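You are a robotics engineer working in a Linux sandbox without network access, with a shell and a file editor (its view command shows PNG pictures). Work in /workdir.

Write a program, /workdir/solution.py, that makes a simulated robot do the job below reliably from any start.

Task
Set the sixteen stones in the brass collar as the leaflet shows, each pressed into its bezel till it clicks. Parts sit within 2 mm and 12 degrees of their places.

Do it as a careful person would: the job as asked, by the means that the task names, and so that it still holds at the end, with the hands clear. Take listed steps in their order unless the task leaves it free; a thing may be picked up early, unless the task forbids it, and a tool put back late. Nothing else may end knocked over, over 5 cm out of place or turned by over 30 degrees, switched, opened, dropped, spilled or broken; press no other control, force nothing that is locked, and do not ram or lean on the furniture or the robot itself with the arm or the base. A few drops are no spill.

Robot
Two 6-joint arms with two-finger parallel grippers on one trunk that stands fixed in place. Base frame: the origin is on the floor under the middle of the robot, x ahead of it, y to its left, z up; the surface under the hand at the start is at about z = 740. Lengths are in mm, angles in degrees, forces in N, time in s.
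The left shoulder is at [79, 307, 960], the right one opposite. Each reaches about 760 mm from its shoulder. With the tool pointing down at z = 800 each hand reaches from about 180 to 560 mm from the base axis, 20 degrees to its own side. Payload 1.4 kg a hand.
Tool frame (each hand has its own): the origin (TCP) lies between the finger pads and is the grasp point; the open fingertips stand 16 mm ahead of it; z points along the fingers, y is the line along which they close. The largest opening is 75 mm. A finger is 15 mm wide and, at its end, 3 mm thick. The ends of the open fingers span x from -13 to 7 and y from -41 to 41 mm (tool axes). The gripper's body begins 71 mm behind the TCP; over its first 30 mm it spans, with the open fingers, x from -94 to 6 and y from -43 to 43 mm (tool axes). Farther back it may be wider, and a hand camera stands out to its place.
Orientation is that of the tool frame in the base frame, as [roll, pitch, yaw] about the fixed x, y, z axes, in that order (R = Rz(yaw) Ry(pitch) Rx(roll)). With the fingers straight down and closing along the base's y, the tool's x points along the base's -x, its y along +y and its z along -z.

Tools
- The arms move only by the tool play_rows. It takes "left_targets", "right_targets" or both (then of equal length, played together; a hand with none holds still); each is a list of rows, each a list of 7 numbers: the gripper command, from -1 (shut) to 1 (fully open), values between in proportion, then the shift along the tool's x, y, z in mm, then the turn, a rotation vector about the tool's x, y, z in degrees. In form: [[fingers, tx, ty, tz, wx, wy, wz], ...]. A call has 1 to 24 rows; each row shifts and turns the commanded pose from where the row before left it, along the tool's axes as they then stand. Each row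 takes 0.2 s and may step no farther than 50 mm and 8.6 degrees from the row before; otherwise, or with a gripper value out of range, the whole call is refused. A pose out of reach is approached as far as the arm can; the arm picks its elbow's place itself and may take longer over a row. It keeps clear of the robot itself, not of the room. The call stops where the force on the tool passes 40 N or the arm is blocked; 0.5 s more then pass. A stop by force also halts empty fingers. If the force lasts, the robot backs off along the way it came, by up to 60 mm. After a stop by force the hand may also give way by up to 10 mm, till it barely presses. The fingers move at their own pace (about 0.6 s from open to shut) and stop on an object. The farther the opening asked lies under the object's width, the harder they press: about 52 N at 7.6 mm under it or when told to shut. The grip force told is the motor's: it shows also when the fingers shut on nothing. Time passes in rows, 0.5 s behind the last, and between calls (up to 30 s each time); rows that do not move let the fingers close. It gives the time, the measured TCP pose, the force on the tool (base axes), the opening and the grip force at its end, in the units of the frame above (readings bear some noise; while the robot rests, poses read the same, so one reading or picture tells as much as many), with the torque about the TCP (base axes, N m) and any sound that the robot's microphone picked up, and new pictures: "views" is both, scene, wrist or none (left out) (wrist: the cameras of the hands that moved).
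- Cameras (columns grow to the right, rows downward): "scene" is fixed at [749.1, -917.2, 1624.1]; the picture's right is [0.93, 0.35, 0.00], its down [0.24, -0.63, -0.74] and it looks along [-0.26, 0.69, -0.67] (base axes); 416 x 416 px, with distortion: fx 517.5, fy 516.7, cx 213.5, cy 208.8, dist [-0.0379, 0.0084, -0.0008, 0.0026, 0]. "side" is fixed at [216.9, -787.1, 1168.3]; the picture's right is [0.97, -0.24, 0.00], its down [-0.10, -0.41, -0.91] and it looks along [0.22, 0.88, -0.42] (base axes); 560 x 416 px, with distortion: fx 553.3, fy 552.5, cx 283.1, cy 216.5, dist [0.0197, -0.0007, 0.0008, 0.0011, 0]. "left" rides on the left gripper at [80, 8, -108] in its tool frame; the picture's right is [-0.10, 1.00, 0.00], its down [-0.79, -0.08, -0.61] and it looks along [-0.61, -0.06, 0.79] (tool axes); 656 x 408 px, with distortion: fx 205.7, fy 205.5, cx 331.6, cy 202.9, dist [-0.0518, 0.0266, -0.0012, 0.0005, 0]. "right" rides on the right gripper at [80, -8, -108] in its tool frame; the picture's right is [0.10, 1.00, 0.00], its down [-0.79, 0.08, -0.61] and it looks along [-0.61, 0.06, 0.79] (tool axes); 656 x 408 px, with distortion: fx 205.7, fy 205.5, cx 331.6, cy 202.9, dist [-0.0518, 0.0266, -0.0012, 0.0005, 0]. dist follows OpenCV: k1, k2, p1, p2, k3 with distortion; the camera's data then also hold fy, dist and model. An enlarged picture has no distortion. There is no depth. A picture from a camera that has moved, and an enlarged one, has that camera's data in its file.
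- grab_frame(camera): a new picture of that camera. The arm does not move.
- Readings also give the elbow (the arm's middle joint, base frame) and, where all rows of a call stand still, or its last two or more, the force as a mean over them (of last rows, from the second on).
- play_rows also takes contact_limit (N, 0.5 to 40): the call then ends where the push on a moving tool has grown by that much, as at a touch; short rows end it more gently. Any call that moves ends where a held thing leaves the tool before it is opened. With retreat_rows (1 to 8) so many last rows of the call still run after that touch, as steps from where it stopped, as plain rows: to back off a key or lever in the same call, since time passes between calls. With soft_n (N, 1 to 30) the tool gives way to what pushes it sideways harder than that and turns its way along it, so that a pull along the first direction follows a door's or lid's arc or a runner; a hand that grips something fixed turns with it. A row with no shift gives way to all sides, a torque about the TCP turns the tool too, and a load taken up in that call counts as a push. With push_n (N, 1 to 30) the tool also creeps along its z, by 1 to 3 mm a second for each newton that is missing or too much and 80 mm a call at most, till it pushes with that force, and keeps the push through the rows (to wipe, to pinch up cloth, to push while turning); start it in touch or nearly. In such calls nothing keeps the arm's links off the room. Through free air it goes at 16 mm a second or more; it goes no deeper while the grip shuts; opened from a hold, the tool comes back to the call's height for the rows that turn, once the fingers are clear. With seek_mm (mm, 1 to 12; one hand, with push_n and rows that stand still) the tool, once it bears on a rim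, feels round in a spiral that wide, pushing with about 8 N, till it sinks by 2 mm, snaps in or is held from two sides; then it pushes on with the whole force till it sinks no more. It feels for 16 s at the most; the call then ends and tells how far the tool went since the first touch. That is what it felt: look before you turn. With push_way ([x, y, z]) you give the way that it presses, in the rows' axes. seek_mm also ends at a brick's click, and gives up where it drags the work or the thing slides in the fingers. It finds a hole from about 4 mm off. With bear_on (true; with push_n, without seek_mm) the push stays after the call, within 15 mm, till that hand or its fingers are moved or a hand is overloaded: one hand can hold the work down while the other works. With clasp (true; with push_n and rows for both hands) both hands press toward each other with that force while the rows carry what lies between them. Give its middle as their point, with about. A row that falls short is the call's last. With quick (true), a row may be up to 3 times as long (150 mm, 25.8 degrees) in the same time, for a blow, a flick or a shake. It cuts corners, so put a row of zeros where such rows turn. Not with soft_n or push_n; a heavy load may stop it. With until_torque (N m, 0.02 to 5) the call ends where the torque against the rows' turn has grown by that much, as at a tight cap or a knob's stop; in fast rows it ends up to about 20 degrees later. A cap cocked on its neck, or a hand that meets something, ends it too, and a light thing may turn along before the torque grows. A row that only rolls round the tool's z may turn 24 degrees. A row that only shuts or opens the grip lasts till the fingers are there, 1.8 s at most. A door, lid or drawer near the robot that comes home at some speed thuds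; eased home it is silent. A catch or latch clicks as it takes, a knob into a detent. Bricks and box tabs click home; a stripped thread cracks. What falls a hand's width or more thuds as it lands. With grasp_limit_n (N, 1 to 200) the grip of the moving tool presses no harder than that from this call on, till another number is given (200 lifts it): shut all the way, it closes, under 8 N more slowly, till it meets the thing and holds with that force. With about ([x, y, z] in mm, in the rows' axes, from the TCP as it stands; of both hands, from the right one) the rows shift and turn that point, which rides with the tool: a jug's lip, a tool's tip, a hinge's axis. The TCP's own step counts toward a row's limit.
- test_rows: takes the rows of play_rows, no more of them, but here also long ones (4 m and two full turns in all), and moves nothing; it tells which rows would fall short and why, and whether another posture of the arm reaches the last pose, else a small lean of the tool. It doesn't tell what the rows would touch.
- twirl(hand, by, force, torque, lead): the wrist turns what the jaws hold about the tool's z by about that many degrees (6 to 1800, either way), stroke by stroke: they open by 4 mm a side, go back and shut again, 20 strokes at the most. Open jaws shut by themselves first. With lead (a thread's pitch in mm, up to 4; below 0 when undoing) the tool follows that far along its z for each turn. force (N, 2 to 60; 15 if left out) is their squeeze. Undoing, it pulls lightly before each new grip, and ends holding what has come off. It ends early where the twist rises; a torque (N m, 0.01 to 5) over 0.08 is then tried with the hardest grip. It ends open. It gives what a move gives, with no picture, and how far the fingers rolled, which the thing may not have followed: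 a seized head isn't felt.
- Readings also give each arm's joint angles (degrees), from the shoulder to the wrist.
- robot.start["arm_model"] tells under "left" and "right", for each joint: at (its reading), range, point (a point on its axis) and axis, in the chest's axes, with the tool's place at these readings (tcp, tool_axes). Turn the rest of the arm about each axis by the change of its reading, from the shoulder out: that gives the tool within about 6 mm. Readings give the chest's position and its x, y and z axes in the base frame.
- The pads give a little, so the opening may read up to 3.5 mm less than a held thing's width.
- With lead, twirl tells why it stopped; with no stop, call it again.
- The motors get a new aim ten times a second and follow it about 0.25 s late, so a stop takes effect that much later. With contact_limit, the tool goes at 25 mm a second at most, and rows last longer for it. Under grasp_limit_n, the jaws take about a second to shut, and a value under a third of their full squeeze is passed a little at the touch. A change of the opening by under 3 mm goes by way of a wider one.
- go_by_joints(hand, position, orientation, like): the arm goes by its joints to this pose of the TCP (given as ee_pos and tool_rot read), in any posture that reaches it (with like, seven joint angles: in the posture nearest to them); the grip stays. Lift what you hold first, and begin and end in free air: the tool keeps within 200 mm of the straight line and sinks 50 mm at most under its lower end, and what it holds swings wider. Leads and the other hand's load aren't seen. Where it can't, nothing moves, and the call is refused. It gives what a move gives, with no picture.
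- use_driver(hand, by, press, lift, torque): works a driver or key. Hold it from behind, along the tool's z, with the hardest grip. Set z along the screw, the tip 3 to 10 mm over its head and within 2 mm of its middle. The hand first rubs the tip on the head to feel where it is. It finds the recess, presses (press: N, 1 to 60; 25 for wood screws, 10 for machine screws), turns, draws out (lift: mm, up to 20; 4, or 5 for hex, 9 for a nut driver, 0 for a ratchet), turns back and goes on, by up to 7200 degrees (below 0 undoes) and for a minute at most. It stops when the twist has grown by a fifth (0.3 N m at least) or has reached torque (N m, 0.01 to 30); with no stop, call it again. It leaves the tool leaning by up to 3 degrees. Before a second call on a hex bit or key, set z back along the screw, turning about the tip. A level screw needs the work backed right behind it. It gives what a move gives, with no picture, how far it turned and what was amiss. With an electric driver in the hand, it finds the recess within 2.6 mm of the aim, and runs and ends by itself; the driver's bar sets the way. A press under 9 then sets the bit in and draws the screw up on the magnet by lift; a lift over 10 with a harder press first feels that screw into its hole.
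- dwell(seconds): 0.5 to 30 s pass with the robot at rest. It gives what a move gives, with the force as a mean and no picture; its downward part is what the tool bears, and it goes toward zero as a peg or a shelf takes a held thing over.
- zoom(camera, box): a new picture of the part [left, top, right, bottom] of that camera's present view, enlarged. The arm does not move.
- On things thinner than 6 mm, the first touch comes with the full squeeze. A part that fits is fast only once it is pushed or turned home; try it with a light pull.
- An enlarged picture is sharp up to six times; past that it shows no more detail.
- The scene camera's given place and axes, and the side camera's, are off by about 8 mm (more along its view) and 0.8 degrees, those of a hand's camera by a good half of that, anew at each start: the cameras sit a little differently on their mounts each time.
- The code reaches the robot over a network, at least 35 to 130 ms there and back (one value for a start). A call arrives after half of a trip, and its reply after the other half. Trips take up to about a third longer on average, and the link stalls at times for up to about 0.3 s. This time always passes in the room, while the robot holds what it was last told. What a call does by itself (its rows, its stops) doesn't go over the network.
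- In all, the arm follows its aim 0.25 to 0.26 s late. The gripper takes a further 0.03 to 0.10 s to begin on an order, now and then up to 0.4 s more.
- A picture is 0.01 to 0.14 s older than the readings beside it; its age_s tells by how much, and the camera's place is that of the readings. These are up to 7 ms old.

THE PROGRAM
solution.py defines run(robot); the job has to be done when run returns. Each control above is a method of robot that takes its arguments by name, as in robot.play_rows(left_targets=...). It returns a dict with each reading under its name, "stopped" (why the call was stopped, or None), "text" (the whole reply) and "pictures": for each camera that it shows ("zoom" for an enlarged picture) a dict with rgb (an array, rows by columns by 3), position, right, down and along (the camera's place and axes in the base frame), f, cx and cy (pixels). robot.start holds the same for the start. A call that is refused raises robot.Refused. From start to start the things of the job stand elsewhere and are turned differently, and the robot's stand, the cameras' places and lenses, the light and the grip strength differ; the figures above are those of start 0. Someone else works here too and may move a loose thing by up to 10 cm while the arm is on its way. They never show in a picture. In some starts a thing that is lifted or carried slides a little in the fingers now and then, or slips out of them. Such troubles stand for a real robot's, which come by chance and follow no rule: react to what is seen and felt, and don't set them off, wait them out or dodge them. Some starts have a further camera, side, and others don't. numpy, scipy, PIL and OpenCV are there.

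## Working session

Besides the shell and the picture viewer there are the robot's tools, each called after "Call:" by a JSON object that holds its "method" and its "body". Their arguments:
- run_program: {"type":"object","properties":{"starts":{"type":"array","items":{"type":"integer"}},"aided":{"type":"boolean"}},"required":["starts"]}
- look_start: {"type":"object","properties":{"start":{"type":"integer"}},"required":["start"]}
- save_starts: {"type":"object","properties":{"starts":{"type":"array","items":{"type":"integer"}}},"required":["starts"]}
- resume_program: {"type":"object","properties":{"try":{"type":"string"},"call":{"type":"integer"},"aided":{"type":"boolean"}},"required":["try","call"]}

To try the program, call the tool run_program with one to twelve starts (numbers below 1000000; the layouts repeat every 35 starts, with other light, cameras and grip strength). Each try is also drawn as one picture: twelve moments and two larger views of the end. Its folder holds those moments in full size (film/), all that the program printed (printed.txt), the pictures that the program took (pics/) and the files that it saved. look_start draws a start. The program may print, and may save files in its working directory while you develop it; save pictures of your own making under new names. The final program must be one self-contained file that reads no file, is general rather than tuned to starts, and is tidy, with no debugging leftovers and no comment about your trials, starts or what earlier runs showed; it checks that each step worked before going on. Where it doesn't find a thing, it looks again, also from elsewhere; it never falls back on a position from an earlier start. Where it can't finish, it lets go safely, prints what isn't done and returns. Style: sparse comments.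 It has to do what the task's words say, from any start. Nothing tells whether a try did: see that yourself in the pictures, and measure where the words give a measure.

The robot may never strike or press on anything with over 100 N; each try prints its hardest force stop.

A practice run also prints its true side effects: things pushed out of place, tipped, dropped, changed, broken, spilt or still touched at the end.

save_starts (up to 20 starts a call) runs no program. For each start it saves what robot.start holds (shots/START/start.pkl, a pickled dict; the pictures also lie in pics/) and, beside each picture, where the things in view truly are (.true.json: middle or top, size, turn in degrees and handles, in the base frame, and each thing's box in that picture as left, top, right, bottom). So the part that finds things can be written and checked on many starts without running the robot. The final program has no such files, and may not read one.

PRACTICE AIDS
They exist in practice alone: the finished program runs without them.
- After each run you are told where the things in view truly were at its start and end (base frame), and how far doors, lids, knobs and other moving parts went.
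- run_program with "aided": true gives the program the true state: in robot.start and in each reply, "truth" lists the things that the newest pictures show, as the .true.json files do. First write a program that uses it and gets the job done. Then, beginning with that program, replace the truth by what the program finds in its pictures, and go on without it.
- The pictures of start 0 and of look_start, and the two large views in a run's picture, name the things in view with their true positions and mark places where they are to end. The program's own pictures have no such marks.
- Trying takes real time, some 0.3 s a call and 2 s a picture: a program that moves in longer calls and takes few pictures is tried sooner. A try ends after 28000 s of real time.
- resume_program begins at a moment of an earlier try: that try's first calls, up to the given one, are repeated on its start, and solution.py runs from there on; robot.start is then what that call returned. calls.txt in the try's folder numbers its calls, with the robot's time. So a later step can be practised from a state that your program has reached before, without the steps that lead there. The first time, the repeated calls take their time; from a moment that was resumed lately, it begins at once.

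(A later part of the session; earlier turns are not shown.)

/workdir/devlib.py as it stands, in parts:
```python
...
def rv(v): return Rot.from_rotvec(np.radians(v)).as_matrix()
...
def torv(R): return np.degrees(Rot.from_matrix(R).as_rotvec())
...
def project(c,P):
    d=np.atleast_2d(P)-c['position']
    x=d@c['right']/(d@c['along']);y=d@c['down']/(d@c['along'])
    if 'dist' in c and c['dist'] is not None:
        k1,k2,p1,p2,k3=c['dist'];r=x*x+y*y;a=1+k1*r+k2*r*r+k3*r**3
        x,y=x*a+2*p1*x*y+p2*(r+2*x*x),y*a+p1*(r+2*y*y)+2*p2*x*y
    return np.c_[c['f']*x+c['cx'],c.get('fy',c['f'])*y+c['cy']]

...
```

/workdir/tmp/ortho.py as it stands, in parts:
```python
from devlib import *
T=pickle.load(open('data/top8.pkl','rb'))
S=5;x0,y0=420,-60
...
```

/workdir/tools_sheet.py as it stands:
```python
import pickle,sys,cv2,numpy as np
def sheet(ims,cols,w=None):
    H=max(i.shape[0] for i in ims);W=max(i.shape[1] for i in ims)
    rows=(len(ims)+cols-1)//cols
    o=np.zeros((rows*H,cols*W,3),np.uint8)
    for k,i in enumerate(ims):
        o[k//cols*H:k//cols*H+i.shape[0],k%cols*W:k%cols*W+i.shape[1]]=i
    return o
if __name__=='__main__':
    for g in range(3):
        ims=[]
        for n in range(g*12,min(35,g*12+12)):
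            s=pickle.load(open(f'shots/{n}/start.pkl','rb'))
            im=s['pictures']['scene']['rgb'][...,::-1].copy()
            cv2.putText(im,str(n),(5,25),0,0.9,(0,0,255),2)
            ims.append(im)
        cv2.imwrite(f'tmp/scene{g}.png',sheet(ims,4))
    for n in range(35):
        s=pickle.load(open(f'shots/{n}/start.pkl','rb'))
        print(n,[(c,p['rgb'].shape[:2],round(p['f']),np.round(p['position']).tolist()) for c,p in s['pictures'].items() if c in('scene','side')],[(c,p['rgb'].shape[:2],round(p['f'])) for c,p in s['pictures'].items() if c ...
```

View /workdir/tmp/a.png

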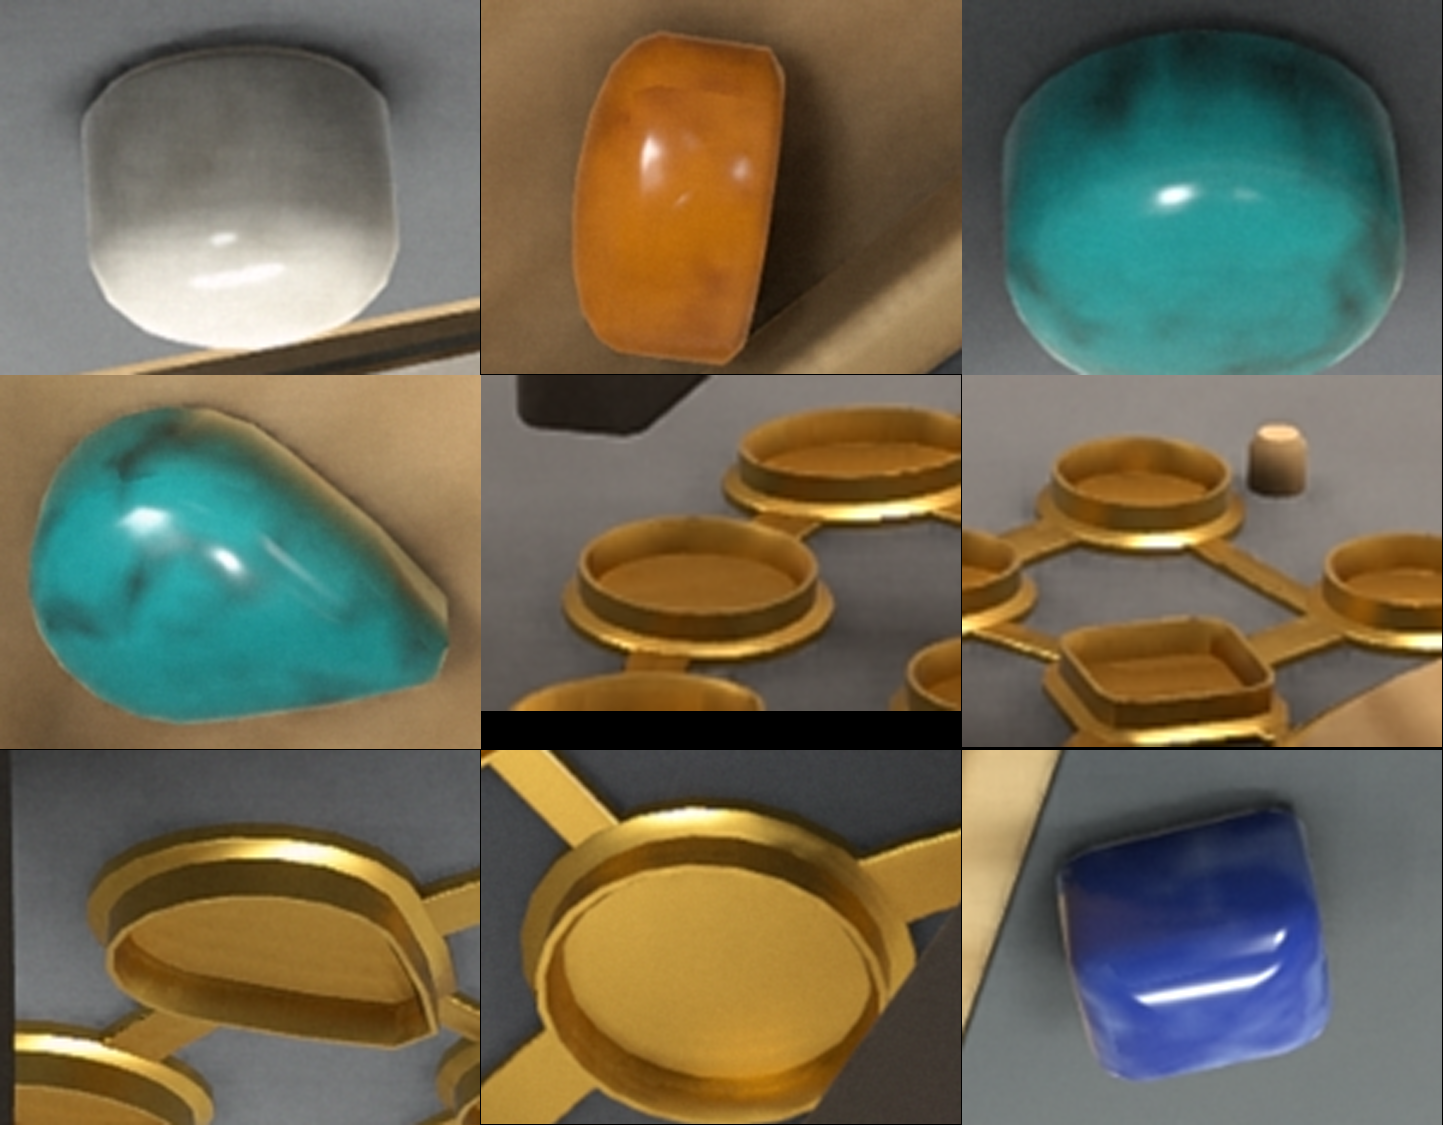

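```bash
cd /workdir; cat > tmp/colfit.py <<'E'
import sys; sys.path.insert(0,'/workdir')
from devlib import *
from scipy.optimize import least_squares
N=48
ANG=np.arange(N)*2*np.pi/N; DIRS=np.c_[np.cos(ANG),np.sin(ANG)]
def outline(shape,off,P):
    if shape=='small': return DIRS*(7.5+off)
    if shape=='large': return DIRS*(10+off)
    if shape=='oval':
        a=np.array([11,7.]);p=DIRS*a*a;return p/np.linalg.norm(DIRS*a,axis=1)[:,None]+DIRS*off
    if shape=='square':
        r=P['sr'];return np.sign(np.round(DIRS+1e-6*DIRS[:,::-1]*[-1,1],9))*(7.5-r)+DIRS*(r+off)
    if shape=='drop':
        a=np.array([-4,0])+DIRS*9.5;b=np.array([13.5-P['tr']+P['tl'],0])+DIRS*P['tr']
        return np.where(((a-b)*DIRS).sum(1)[:,None]>0,a,b)+DIRS*off
def bezels(P):
    B=[('drop',[-P['rt'],0]),('large',[-P['r1'],0])]
    for sg in(1,-1):
        for r,a,sh in((P['r1'],P['a1'],['small','square','small']),(P['r2'],P['a2'],['oval','large','oval','small'])):
            for k,s in enumerate(sh):
                t=np.radians(a*(k+1));B.append((s,[-r*np.cos(t),sg*r*np.sin(t)]))
    return B
def parts(P):
    out=[]
    for s,c in bezels(P):
        out.append(np.vstack([np.c_[outline(s,o,P)+c,np.full(N,z)] for o,z in((P['fo'],P['f0']),(P['fo2'],P['f1']),(P['wo'],P['wh']))]))
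    return out
def links(P):
    out=[]
    def strip(a,b,w):
        a,b=np.array(a),np.array(b);d=(b-a)/np.linalg.norm(b-a);n=np.array([-d[1],d[0]])*w/2
        return np.array([[*p,z] for p in(a+n,b+n,b-n,a-n) for z in(0,1.2)])
    pol=lambda r,a:[-r*np.cos(np.radians(a)),r*np.sin(np.radians(a))]
    for r,m in((P['r1'],78),(P['r2'],72)):
        for a in range(-m,m,6): out.append(strip(pol(r,a),pol(r,a+6),6.4))
    for a in range(-78,79,26): out.append(strip(pol(60,a),pol(78,a),4.4))
    for a in(-72,-54,0,54,72): out.append(strip(pol(78,a),pol(112,a),4.4))
    t=np.linspace(0,2*np.pi,60);out.append(np.array([[62*np.cos(a),62*np.sin(a),z] for a in t for z in(0,4)]))
    return out
def proj(c,pose,X):
    R,t=pose;Y=X@R.T+t;return Y[:,:2]/Y[:,2:]*c['f']+[c['cx'],c['cy']]
def chroma(rgb):
    f=cv2.GaussianBlur(rgb.astype(np.float32),(0,0),0.8);return (f[...,0]-f[...,2])/(f[...,0]+f[...,2]+30)
def edges(c,pose,P,reach):
    H,W=c['rgb'].shape[:2];lab=np.zeros((H,W),np.uint8);PT=parts(P);hs=[]
    for X in PT+links(P):
        uv=proj(c,pose,X).astype(np.float32);h=cv2.convexHull(uv,returnPoints=False)[:,0];hs.append((uv,h))
        cv2.fillConvexPoly(lab,np.round(uv[h]*8).astype(np.int32),1,shift=3)
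    I=[];U=[];Nn=[]
    for k,(uv,h) in enumerate(hs[:len(PT)]):
        p=uv[h];t=np.roll(p,-1,0)-np.roll(p,1,0);n=np.c_[t[:,1],-t[:,0]];n/=np.linalg.norm(n,axis=1)[:,None]
        I.append(h+k*3*N);U.append(p);Nn.append(n)
    I,U,Nn=map(np.concatenate,(I,U,Nn))
    s=np.arange(-reach,reach+.01,.5);Q=(U[:,None]+Nn[:,None]*s[None,:,None]).astype(np.float32)
    m=(Q.min((1,2))>1)&(Q[...,0].max(1)<W-2)&(Q[...,1].max(1)<H-2)
    L=cv2.remap(lab,Q[...,0],Q[...,1],cv2.INTER_NEAREST);m&=L[:,s>1.5].max(1)==0
    V=cv2.remap(chroma(c['rgb']),Q[...,0],Q[...,1],cv2.INTER_LINEAR);G=V[:,:-2]-V[:,2:]
    k=np.clip(G.argmax(1),1,G.shape[1]-2);r=np.arange(len(k));a,b,d=G[r,k-1],G[r,k],G[r,k+1]
    off=s[k+1]+np.clip(.25*(a-d)/np.minimum(a-2*b+d,-1e-6),-.5,.5);m&=b>(.03)
    return I[m],(U+Nn*off[:,None])[m],Nn[m]
def moved(pose,x,c0):
    R,t=pose;D=Rot.from_rotvec(x[:3]/100).as_matrix();return D@R,D@(t-c0)+c0+x[3:6]
def fit(c,pose,P,reaches=(20,20,12,12,8,5,3,3)):
    X=np.vstack(parts(P))
    for reach in reaches:
        I,U,Nn=edges(c,pose,P,reach);c0=(X[I]@pose[0].T+pose[1]).mean(0)
        f=lambda x:np.r_[((proj(c,moved(pose,x,c0),X[I])-U)*Nn).sum(1),x*.3]
        r=least_squares(f,np.zeros(6),loss='cauchy',f_scale=reach/6);pose=moved(pose,r.x,c0)
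    return pose,len(I),np.median(abs(r.fun))
def believed(c,x,y,yaw):
    C=np.array([c['right'],c['down'],c['along']]);C=Rot.from_matrix(C).as_matrix();return C@rv([0,0,yaw]),C@(np.array([x,y,752])-c['position'])
def coarse(c,pose,P,pad=90):
    H,W=c['rgb'].shape[:2];lab=np.zeros((H,W),np.float32)
    for X in parts(P)+links(P):
        uv=proj(c,pose,X).astype(np.float32);cv2.fillConvexPoly(lab,np.round(cv2.convexHull(uv)).astype(np.int32),1)
    k=cv2.GaussianBlur(lab,(0,0),2)-cv2.GaussianBlur(lab,(0,0),10)
    v=np.clip(chroma(c['rgb']),0,.25);v=cv2.copyMakeBorder(v-cv2.GaussianBlur(v,(0,0),10),pad,pad,pad,pad,cv2.BORDER_CONSTANT,value=0)
    _,_,_,(u,w)=cv2.minMaxLoc(cv2.matchTemplate(v,k,cv2.TM_CCORR))
    D=Rot.from_rotvec([-(w-pad)/c['f'],(u-pad)/c['f'],0]).as_matrix();return D@pose[0],D@pose[1]
P0=dict(r1=78,r2=112,a1=26,a2=18,rt=116,fo=3,f0=.3,fo2=2.6,f1=1.2,wo=1.4,wh=5,sr=2,tr=1.2,tl=0)
def draw(c,pose,P,s=1):
    im=cv2.resize(c['rgb'][...,::-1],None,fx=s,fy=s)
    for X in parts(P):
        uv=(proj(c,pose,X).astype(np.float32)+.5)*s-.5;cv2.polylines(im,[np.round(cv2.convexHull(uv)*8).astype(np.int32)],True,(255,0,255),1,cv2.LINE_AA,3)
    return im
if __name__=='__main__':
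    from tools_sheet import sheet
    V=[]
    for c in pickle.load(open('data/top8.pkl','rb')):
        pose=believed(c,586.4,100.7,0)
        if len(edges(c,pose,P0,5)[0])>120: V.append([c,fit(c,pose,P0,(8,5,3,3))[0]])
    L=pickle.load(open('data/look24.pkl','rb'));ims=[]
    for i in (9,10,11,12,13,14,15,17,18,20,21,23,35,37,36,39,40):
        c=L[i]['pic'];pose=coarse(c,believed(c,float(sys.argv[1]),float(sys.argv[2]),float(sys.argv[3])),P0,int(c['f']*.12))
        try: pose,n,e=fit(c,pose,P0)
        except Exception as x: print(i,x);continue
        C=np.array([c['right'],c['down'],c['along']])
        print(i,n,round(e,2),np.round(c['position']+C.T@pose[1],1),np.round(torv(C.T@pose[0]),1))
        ims.append(cv2.resize(draw(c,pose,P0),None,fx=.5,fy=.5,interpolation=cv2.INTER_AREA))
        if e<.5 and n>60: V.append([c,pose])
    cv2.imwrite('tmp/a.png',sheet(ims,5));pickle.dump(V,open('data/colviews.pkl','wb'))
E
python3 tmp/colfit.py 618 -35 0
```

```text
9 452 0.32 [630.9 -64.1 757.3] [-3.1  0.2 -1.2]
10 160 0.34 [630.2 -64.3 758.6] [-3.3  0.1 -1.5]
11 285 0.34 [630.9 -63.8 758.7] [-3.  -0.3 -1. ]
12 378 0.31 [631.2 -61.8 760.1] [-2.6 -0.2 -1.7]
13 182 0.28 [631.1 -61.6 761.3] [-2.9 -0.6 -1.6]
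14 259 0.33 [631.2 -61.1 761.1] [-2.6 -0.6 -1.4]
15 379 0.48 [626.3 -51.6 751.3] [-2.7  0.9 -0.5]
17 147 0.64 [626.4 -51.6 750.9] [-2.6  1.4 -0.3]
18 381 0.59 [630.6 -50.7 755.4] [-2.7  0.3 -0.7]
20 169 0.73 [630.5 -50.7 759.8] [-1.8 -1.8 -0.6]
21 390 0.69 [629.9 -52.  754.6] [-2.9  0.4 -0.8]
23 160 1.16 [631.3 -57.4 744.3] [-12.    1.6  -2.1]
35 542 0.31 [632.5 -42.9 733.5] [-1.   3.4  2.1]
37 256 0.38 [632.6 -42.9 734.6] [-1.1  3.   2.1]
36 43 0.64 [616.8 -46.5 720.1] [11.6 16.1 -5.5]
39 33 0.32 [618.1 -51.4 783.2] [-7.3 -6.9 -5.5]
40 261 0.37 [632.6 -43.1 734.8] [-1.1  3.   2.1]
```

View /workdir/tmp/a.png

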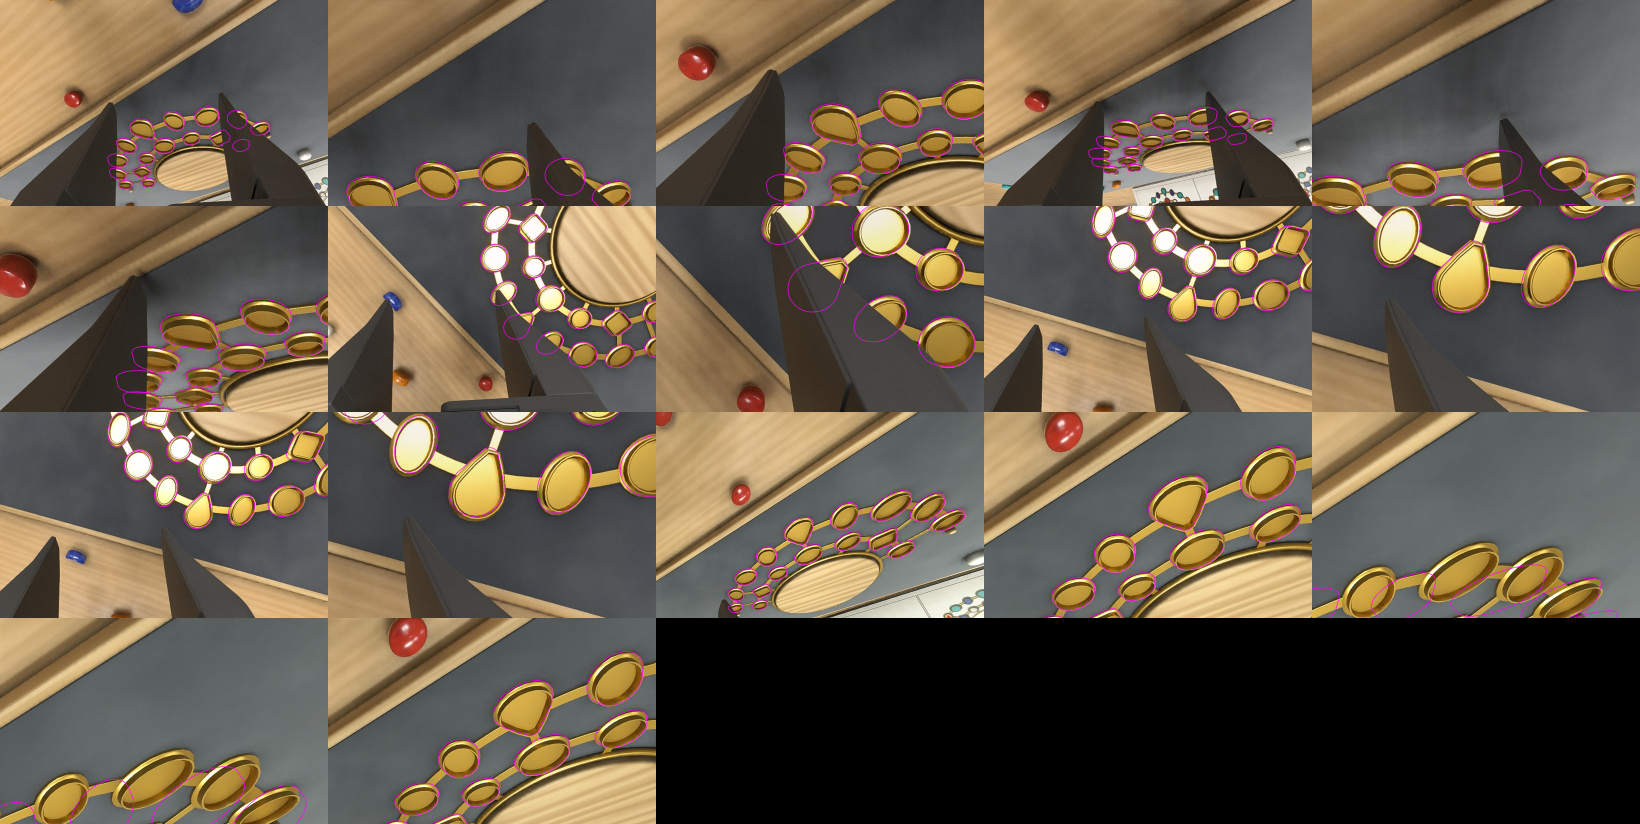

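```bash
cd /workdir; cat > tmp/colfit2.py <<'E'
import sys; sys.path.insert(0,'/workdir/tmp')
from colfit import *
V=pickle.load(open('data/colviews.pkl','rb'));print(len(V))
P=dict(P0);keys=['r1','a1','a2','rt','fo','f0','wo','wh','sr','tr','tl']
for it in range(3):
    E=[edges(c,p,P,3) for c,p in V];X=np.vstack(parts(P));C0=[(X[e[0]]@p[0].T+p[1]).mean(0) for e,(c,p) in zip(E,V)]
    def f(x):
        Q=dict(P,**dict(zip(keys,x)));X=np.vstack(parts(Q));o=[]
        for k,((c,p),(I,U,Nn)) in enumerate(zip(V,E)):
            o.append(((proj(c,moved(p,x[len(keys)+6*k:],C0[k]),X[I])-U)*Nn).sum(1))
        return np.concatenate(o)
    r=least_squares(f,np.r_[[P[k] for k in keys],np.zeros(6*len(V))],loss='cauchy',f_scale=.5,max_nfev=15)
    P.update(zip(keys,r.x));print({k:round(float(v),2) for k,v in P.items()},np.median(abs(r.fun)))
    V=[[c,moved(p,r.x[len(keys)+6*k:],C0[k])] for k,(c,p) in enumerate(V)]
I=np.concatenate([e[0] for e in E]);sc=np.concatenate([np.full(len(e[0]),p[1][2]/c['f']) for e,(c,p) in zip(E,V)])
for b in range(16):
    m=I//(3*N)==b;print(b,bezels(P)[b][0],[ (int((m&(I%(3*N)//N==k)).sum()),round(float(np.median(r.fun[m&(I%(3*N)//N==k)])),2)) for k in (0,2) if (m&(I%(3*N)//N==k)).any()],end='; ')
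cv2.imwrite('tmp/a.png',draw(*V[-4],P,2))
E
python3 tmp/colfit2.py
cat > tmp/stfit.py <<'E'
import sys; sys.path.insert(0,'/workdir/tmp')
from colfit import *
from tools_sheet import sheet
L=pickle.load(open('data/look24.pkl','rb'))
SH={'small':'small','large':'large','oval':'oval','square':'square','teardrop':'drop'}
def model(sh,S):
    o=outline(sh,0,S);rings=[np.c_[outline(sh,-S['ci'],S),np.zeros(N)],np.c_[o,np.full(N,S['h1'])],np.c_[o,np.full(N,S['h2'])]]
    for s,z in((S['s3'],S['h3']),(S['s4'],S['h4']),(S['s5'],12)): rings.append(np.c_[o*s,np.full(N,z)])
    return np.vstack(rings)-[0,0,6]
S=dict(ci=1,h1=1,h2=8.3,s3=.85,h3=10.2,s4=.58,h4=11.3,s5=.25,sr=2,tr=1.2,tl=0)
A2=np.arange(72)*2*np.pi/72;D2=np.c_[np.cos(A2),np.sin(A2)]
def sedges(c,pose,X,reach):
    uv=proj(c,pose,X).astype(np.float32);h=uv[cv2.convexHull(uv,returnPoints=False)[:,0]];h=np.vstack([h,h[:1]])
    d=np.r_[0,np.cumsum(np.linalg.norm(np.diff(h,axis=0),axis=1))];t=np.linspace(0,d[-1],100,endpoint=False)
    p=np.c_[np.interp(t,d,h[:,0]),np.interp(t,d,h[:,1])];k=np.searchsorted(d,t,'right')-1;e=h[k+1]-h[k];n=np.c_[e[:,1],-e[:,0]];n/=np.linalg.norm(n,axis=1)[:,None]
    s=np.arange(-reach,reach+.01,.5);Q=(p[:,None]+n[:,None]*s[None,:,None]).astype(np.float32)
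    V=cv2.remap(np.log(cv2.GaussianBlur(c['rgb'].astype(np.float32),(0,0),.7)+25),Q[...,0],Q[...,1],cv2.INTER_LINEAR);G=np.linalg.norm(V[:,:-2]-V[:,2:],axis=2)
    k=np.clip(G.argmax(1),1,G.shape[1]-2);r=np.arange(len(k));a,b,d=G[r,k-1],G[r,k],G[r,k+1]
    off=s[k+1]+np.clip(.25*(a-d)/np.minimum(a-2*b+d,-1e-6),-.5,.5)
    return p+n*off[:,None],n
def res(c,pose,X,U,n): return (proj(c,pose,X)@n.T).max(0)-(U*n).sum(1)
V=[]
for i,(u,v) in {0:(280,275),1:(241,234),2:(310,255),3:(250,253),5:(220,245),6:(255,240),7:(265,196),8:(295,250),24:(333,192),25:(331,190),27:(343,173),28:(340,195)}.items():
    c=L[i]['pic'];t=L[i]['tag'];sh=SH[t['name'].split()[0]];X=model(sh,S)
    C=Rot.from_matrix(np.array([c['right'],c['down'],c['along']])).as_matrix();best=None
    im=c['rgb'].astype(np.float32);ch=im/(im.sum(2,keepdims=True)+20)
    ray=np.array([(u-c['cx'])/c['f'],(v-c['cy'])/c['f'],1]);w=C.T@ray;z=(t['centre'][2]+(6 if i<20 else -10)-c['position'][2])/w[2]
    for az in (range(0,360,30) if t['tilt'] or sh in('drop','square') else [0]):
        pose=(C@rv([0,0,az])@rv([t['tilt'],0,0]),ray*z);p0=pose
        for reach in(12,8,5,3,3):
            U,n=sedges(c,pose,X,reach);c0=pose[1]
            r=least_squares(lambda x:np.r_[res(c,moved(pose,x,c0),X,U,n),x[:3]*.15],np.zeros(6),loss='cauchy',f_scale=reach/4,max_nfev=8);pose=moved(pose,r.x,c0)
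        if best is None or r.cost<best[0]: best=(r.cost,pose)
    pose=best[1];print(i,t['name'],round(best[0],1),'tilt',np.round(np.degrees(np.arccos((C.T@pose[0])[2,2]))),t['tilt'],np.round(c['position']+C.T@pose[1]-t['centre'],1));V.append([c,pose,sh])
keys=list(S)
for it in range(3):
    E=[sedges(c,p,model(sh,S),3) for c,p,sh in V]
    def f(x):
        Q=dict(zip(keys,x));return np.concatenate([np.r_[res(c,moved(p,x[len(keys)+6*k:],p[1]),model(sh,Q),*E[k]),x[len(keys)+6*k:][:3]*.1] for k,(c,p,sh) in enumerate(V)])
    r=least_squares(f,np.r_[[S[k] for k in keys],np.zeros(6*len(V))],loss='cauchy',f_scale=.6,max_nfev=15,x_scale='jac')
    S.update(zip(keys,r.x));print({k:round(float(v),2) for k,v in S.items()},np.median(abs(r.fun)))
    V=[[c,moved(p,r.x[len(keys)+6*k:],p[1]),sh] for k,(c,p,sh) in enumerate(V)]
ims=[]
for c,p,sh in V:
    uv=proj(c,p,model(sh,S));m=np.round(uv.mean(0)).astype(int)-90;im=cv2.resize(c['rgb'][m[1]:m[1]+180,m[0]:m[0]+180,::-1],None,fx=2,fy=2,interpolation=cv2.INTER_CUBIC)
    cv2.polylines(im,[np.round(cv2.convexHull(((uv-m+.5)*2-.5).astype(np.float32))*8).astype(np.int32)],True,(255,0,255),1,cv2.LINE_AA,3);ims.append(im)
cv2.imwrite('tmp/b.png',sheet(ims,4))
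E
time python3 tmp/stfit.py
```

```text
18
{'r1': 77.58, 'r2': 112.0, 'a1': 26.08, 'a2': 18.02, 'rt': 116.14, 'fo': 3.3, 'f0': 4.57, 'fo2': 2.6, 'f1': 1.2, 'wo': 0.98, 'wh': 9.4, 'sr': 2.45, 'tr': 2.34, 'tl': -0.1} 0.2990247588282864
{'r1': 77.7, 'r2': 112.0, 'a1': 25.99, 'a2': 17.99, 'rt': 116.04, 'fo': 3.35, 'f0': 3.64, 'fo2': 2.6, 'f1': 1.2, 'wo': 1.03, 'wh': 7.44, 'sr': 2.45, 'tr': 2.57, 'tl': -0.01} 0.3396990800952826
{'r1': 77.75, 'r2': 112.0, 'a1': 25.97, 'a2': 17.99, 'rt': 116.08, 'fo': 3.39, 'f0': 2.56, 'fo2': 2.6, 'f1': 1.2, 'wo': 1.08, 'wh': 6.56, 'sr': 2.59, 'tr': 2.35, 'tl': 0.15} 0.2595889224837254
0 drop [(229, 0.14), (79, 0.19)]; 1 large [(231, -0.09), (26, -0.17)]; 2 small [(275, -0.14), (32, -0.01)]; 3 square [(124, 0.01), (6, 0.02)]; 4 small [(84, -0.02), (20, 0.06)]; 5 oval [(310, 0.05), (166, -0.08)]; 6 large [(258, -0.14), (94, 0.01)]; 7 oval [(194, 0.09), (39, 0.35)]; 8 small [(147, 0.05), (82, 0.09)]; 9 small [(274, -0.0), (57, 0.07)]; 10 square [(131, -0.1), (39, -0.14)]; 11 small [(119, -0.01), (64, 0.11)]; 12 oval [(257, 0.11), (107, 0.13)]; 13 large [(249, -0.02), (73, 0.08)]; 14 oval [(178, 0.23), (26, 0.09)]; 15 small [(116, 0.03), (61, 0.34)]; 0 small round white stone 24.0 tilt 10.0 0 [-0.3 -8.8  7.7]
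1 small round white stone 3.6 tilt 2.0 0 [ -6.3 -13.7   1.6]
2 small round teal stone 13.9 tilt 1.0 0 [ 6.1 -4.3  3.4]
3 oval orange stone 9.6 tilt 102.0 90 [ -2.1 -17.6  -4.1]
5 teardrop teal stone 21.6 tilt 3.0 0 [-10.5 -15.3   1.2]
6 oval blue stone 5.6 tilt 127.0 122 [ -2.4 -13.5  -1.8]
7 oval blue stone 10.9 tilt 129.0 122 [  5.8 -10.6   0.6]
8 large round teal stone 12.8 tilt 2.0 0 [ 0.9 -5.7  5.9]
24 small round red stone 14.1 tilt 8.0 0 [ 0.4  4.2 -8.4]
25 square blue stone 12.0 tilt 0.0 0 [  2.8   5.1 -12.5]
27 square blue stone 13.7 tilt 1.0 0 [  7.3   6.7 -12.6]
28 small round red stone 15.3 tilt 160.0 164 [-1.8  3.  -5.5]
{'ci': 1.04, 'h1': 0.98, 'h2': 8.31, 's3': 0.85, 'h3': 10.19, 's4': 0.59, 'h4': 11.31, 's5': 0.23, 'sr': 1.91, 'tr': 1.38, 'tl': 0.13} 0.31413501614433414
{'ci': 1.04, 'h1': 0.97, 'h2': 8.32, 's3': 0.86, 'h3': 10.18, 's4': 0.58, 'h4': 11.32, 's5': 0.24, 'sr': 1.97, 'tr': 1.29, 'tl': 0.14} 0.31499740331666715
{'ci': 1.08, 'h1': 0.97, 'h2': 8.3, 's3': 0.86, 'h3': 10.16, 's4': 0.58, 'h4': 11.33, 's5': 0.24, 'sr': 2.01, 'tr': 1.46, 'tl': 0.2} 0.320303366337761
real	0m8.340s
user	0m11.032s
sys	0m0.452s
```

View /workdir/tmp/b.png

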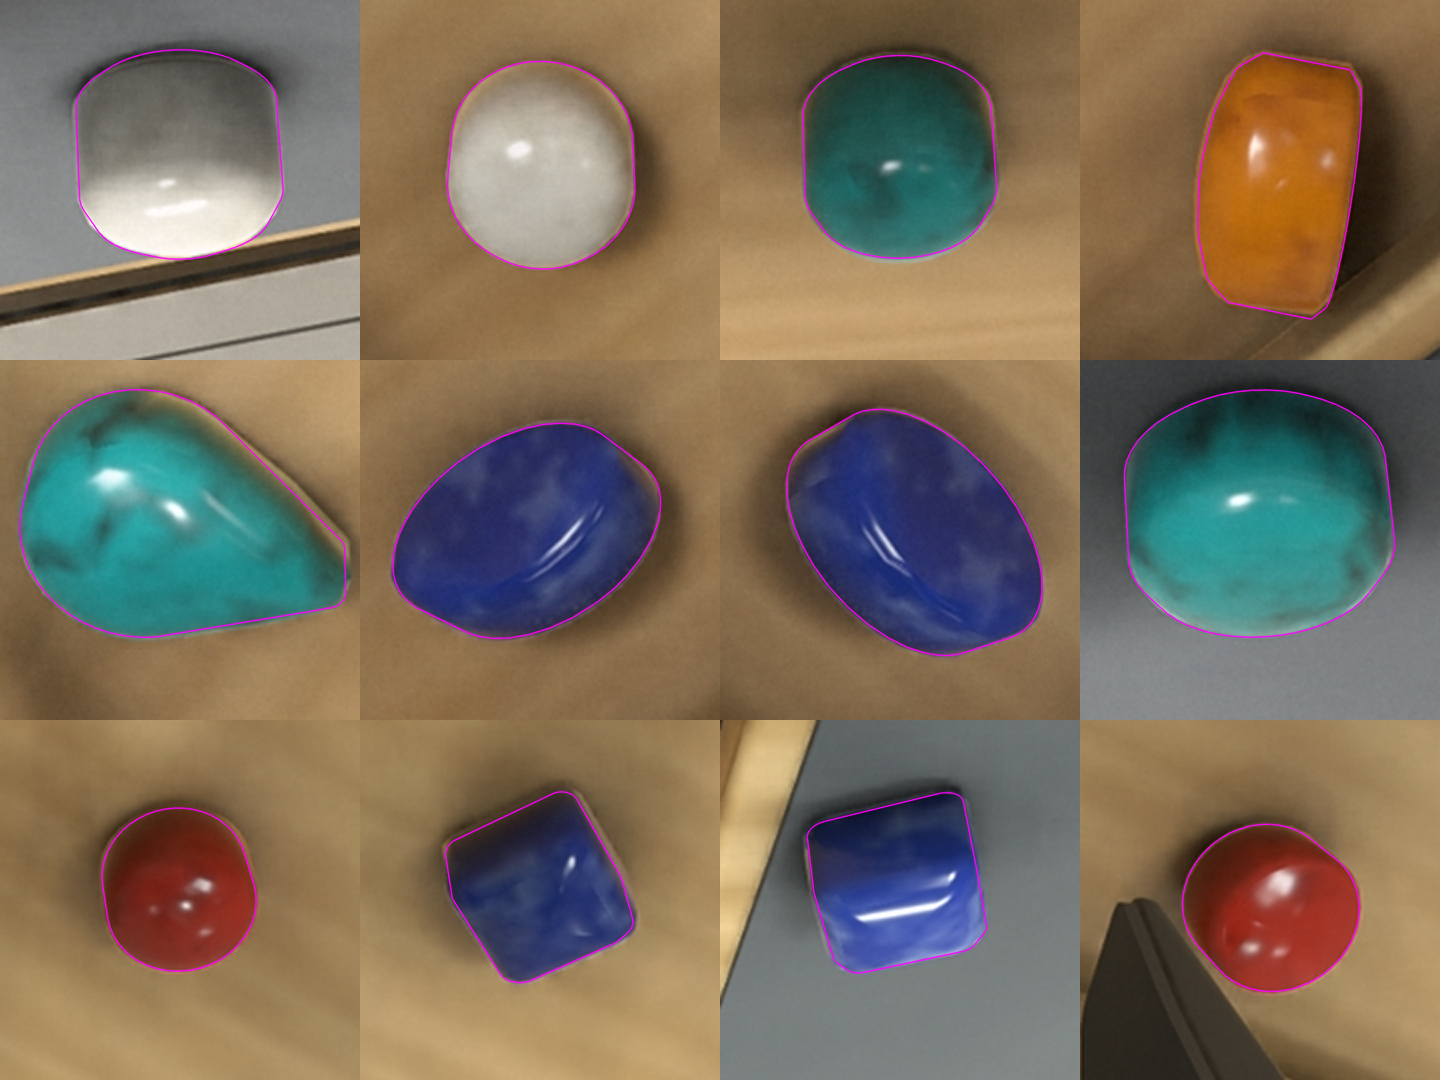

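```bash
cd /workdir; cat > tmp/matfit.py <<'E'
import sys; sys.path.insert(0,'/workdir/tmp')
from colfit import *
import json,glob
from tools_sheet import sheet
def ortho(c,x0,y0,nx,ny,s,z=752,yaw=0):
    X,Y=np.meshgrid((np.arange(nx)-nx/2)*s,(np.arange(ny)-ny/2)*s,indexing='ij')
    P=np.c_[X.ravel(),Y.ravel(),np.zeros(X.size)]@rv([0,0,yaw]).T+[x0,y0,z]
    uv=project(c,P).astype(np.float32).reshape(X.shape+(2,))
    return cv2.remap(c['rgb'],uv[...,0],uv[...,1],cv2.INTER_LINEAR)
def templ(yaw,s=2,n=150):
    m=np.zeros((n,n),np.float32)
    for X in parts(P0)+links(P0):
        q=(X@rv([0,0,yaw]).T)[:,[1,0]]/s+n/2;cv2.fillConvexPoly(m,np.round(cv2.convexHull(q.astype(np.float32))*8).astype(np.int32),1,shift=3)
    return cv2.GaussianBlur(m,(0,0),1)
TT={y:templ(y) for y in np.arange(-24,24.1,1.5)}
out={};ims=[];S=[]
for n in range(35):
    s=pickle.load(open(f'shots/{n}/start.pkl','rb'));th={}
    for f in glob.glob(f'shots/{n}/pics/*.true.json'):
        for t in json.load(open(f))['things']: th[(t['name'],tuple(t['centre']))]=t
    rs=[]
    for cam in('scene','side'):
        c=dict(s['pictures'][cam]);T=[t for t in json.load(open(f'shots/{n}/pics/000_{cam}.true.json'))['things'] if 'stone' in t['name']]
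        d=np.median([np.reshape(t['box'],(2,2)).mean(0)-project(c,t['centre'])[0] for t in T],0)-.5;c['cx']+=d[0];c['cy']+=d[1]
        o=np.clip(chroma(ortho(c,590,30,300,350,2)),0,.25)
        b=max((cv2.minMaxLoc(cv2.matchTemplate(o,t,cv2.TM_CCOEFF_NORMED))[1::2],y) for y,t in TT.items())
        rs.append((round(b[0][0],2),590+(b[0][1][1]+75-150)*2,30+(b[0][1][0]+75-175)*2,float(b[1]),cam,c))
    b=max(rs,key=lambda r:r[0]);out[n]=b[1:4];print(n,b[:4],min(r[0] for r in rs),end=' | ' if n%3<2 else '\n')
    S+=[(rv([0,0,-b[3]])@(np.array(t['centre'])-[b[1],b[2],0])) for t in th.values() if 'stone' in t['name']]
    if n in(8,14): ims.append(ortho(b[5],b[1],b[2],700,900,1,yaw=b[3])[...,::-1].copy())
pickle.dump(out,open('data/collars.pkl','wb'))
for p in S: cv2.circle(ims[0],(int(p[1]+450),int(p[0]+350)),2,(0,0,255) if p[2]>755 else (255,0,0),-1)
cv2.imwrite('tmp/a.png',sheet(ims,2));print(np.min(S,0),np.max(S,0))
E
python3 tmp/matfit.py
```

```text
0 (0.64, 588, 10, 0.0) 0.57 | 1 (0.86, 590, 148, 0.0) 0.74 | Traceback (most recent call last):
  File "/workdir/tmp/matfit.py", line 24, in <module>
    d=np.median([np.reshape(t['box'],(2,2)).mean(0)-project(c,t['centre'])[0] for t in T],0)-.5;c['cx']+=d[0];c['cy']+=d[1]
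                            ~^^^^^^^
KeyError: 'box'
```

View /workdir/tmp/a.png

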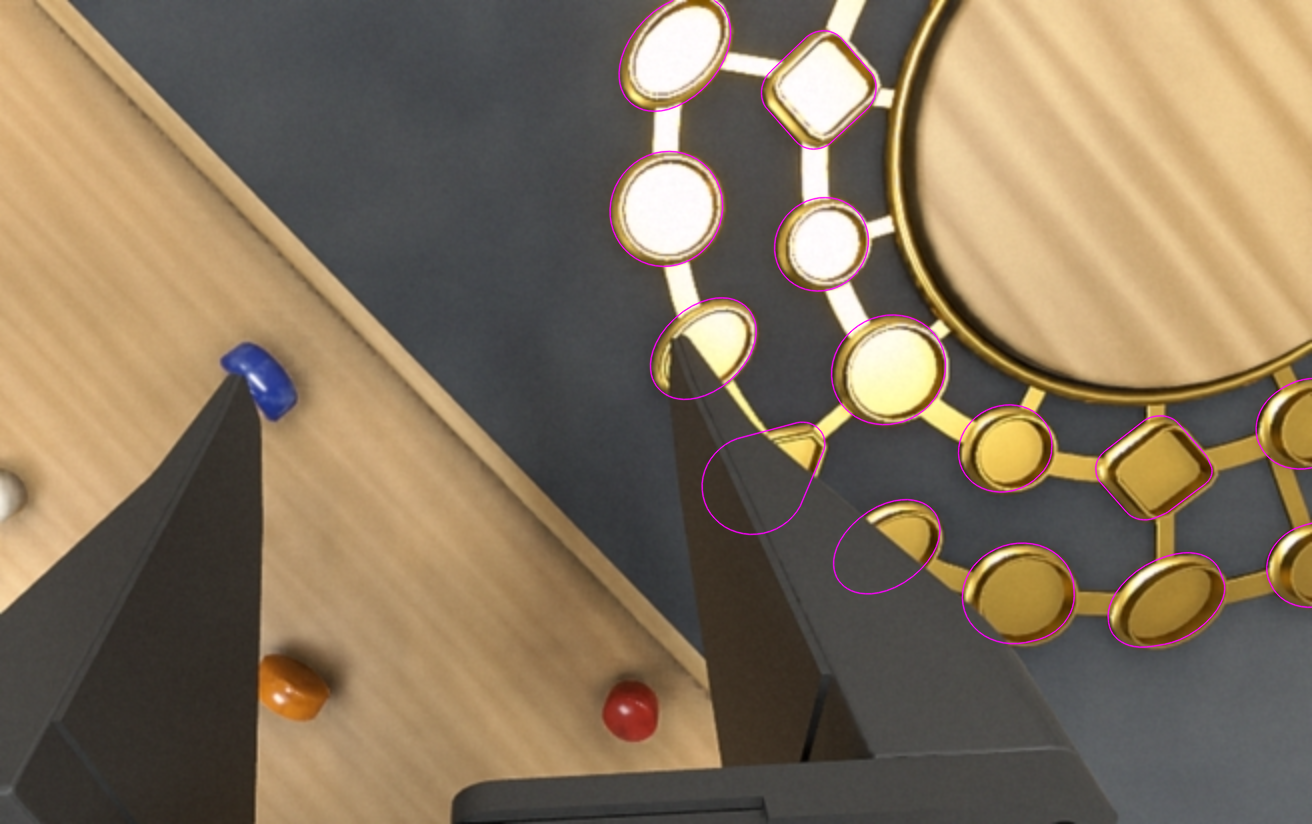

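```bash
cd /workdir; sed -i "s/\['things'\] if 'stone' in t\['name'\]\]/['things'] if 'stone' in t['name'] and 'box' in t]/" tmp/matfit.py; python3 tmp/matfit.py
```

```text
0 (0.64, 588, 10, 0.0) 0.57 | 1 (0.86, 590, 148, 0.0) 0.74 | 2 (0.62, 586, 6, 1.5) 0.57
3 (0.86, 588, 60, 0.0) 0.77 | 4 (0.77, 688, 44, 0.0) 0.53 | 5 (0.69, 586, -46, 0.0) 0.67
6 (0.71, 590, 64, 0.0) 0.67 | 7 (0.75, 584, 52, -1.5) 0.66 | 8 (0.79, 586, 106, 0.0) 0.76
9 (0.79, 686, -40, 0.0) 0.64 | 10 (0.74, 586, 56, 0.0) 0.72 | 11 (0.73, 586, 54, 0.0) 0.73
12 (0.75, 588, 58, 0.0) 0.72 | 13 (0.76, 586, 6, 0.0) 0.73 | 14 (0.77, 584, 56, 0.0) 0.75
15 (0.69, 586, 60, 1.5) 0.44 | 16 (0.69, 636, -44, 0.0) 0.66 | 17 (0.66, 586, 158, 0.0) 0.52
18 (0.8, 588, 62, 0.0) 0.73 | 19 (0.78, 588, 60, 0.0) 0.69 | 20 (0.68, 634, -44, 0.0) 0.67
21 (0.7, 636, 6, 0.0) 0.64 | 22 (0.63, 584, 154, 1.5) 0.48 | 23 (0.73, 584, 52, 0.0) 0.63
24 (0.75, 636, -42, -1.5) 0.63 | 25 (0.74, 636, 4, 1.5) 0.66 | 26 (0.75, 588, 56, -1.5) 0.45
27 (0.77, 588, 48, 0.0) 0.72 | 28 (0.8, 590, 100, 0.0) 0.73 | 29 (0.85, 586, 56, 0.0) 0.83
30 (0.76, 636, 154, 0.0) 0.74 | 31 (0.78, 588, -40, 0.0) 0.76 | 32 (0.79, 588, 50, 0.0) 0.69
33 (0.8, 588, 48, 0.0) 0.75 | 34 (0.74, 586, 154, 1.5) 0.42 | [-338.08865814 -390.          746.        ] [123. 383. 758.]
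```

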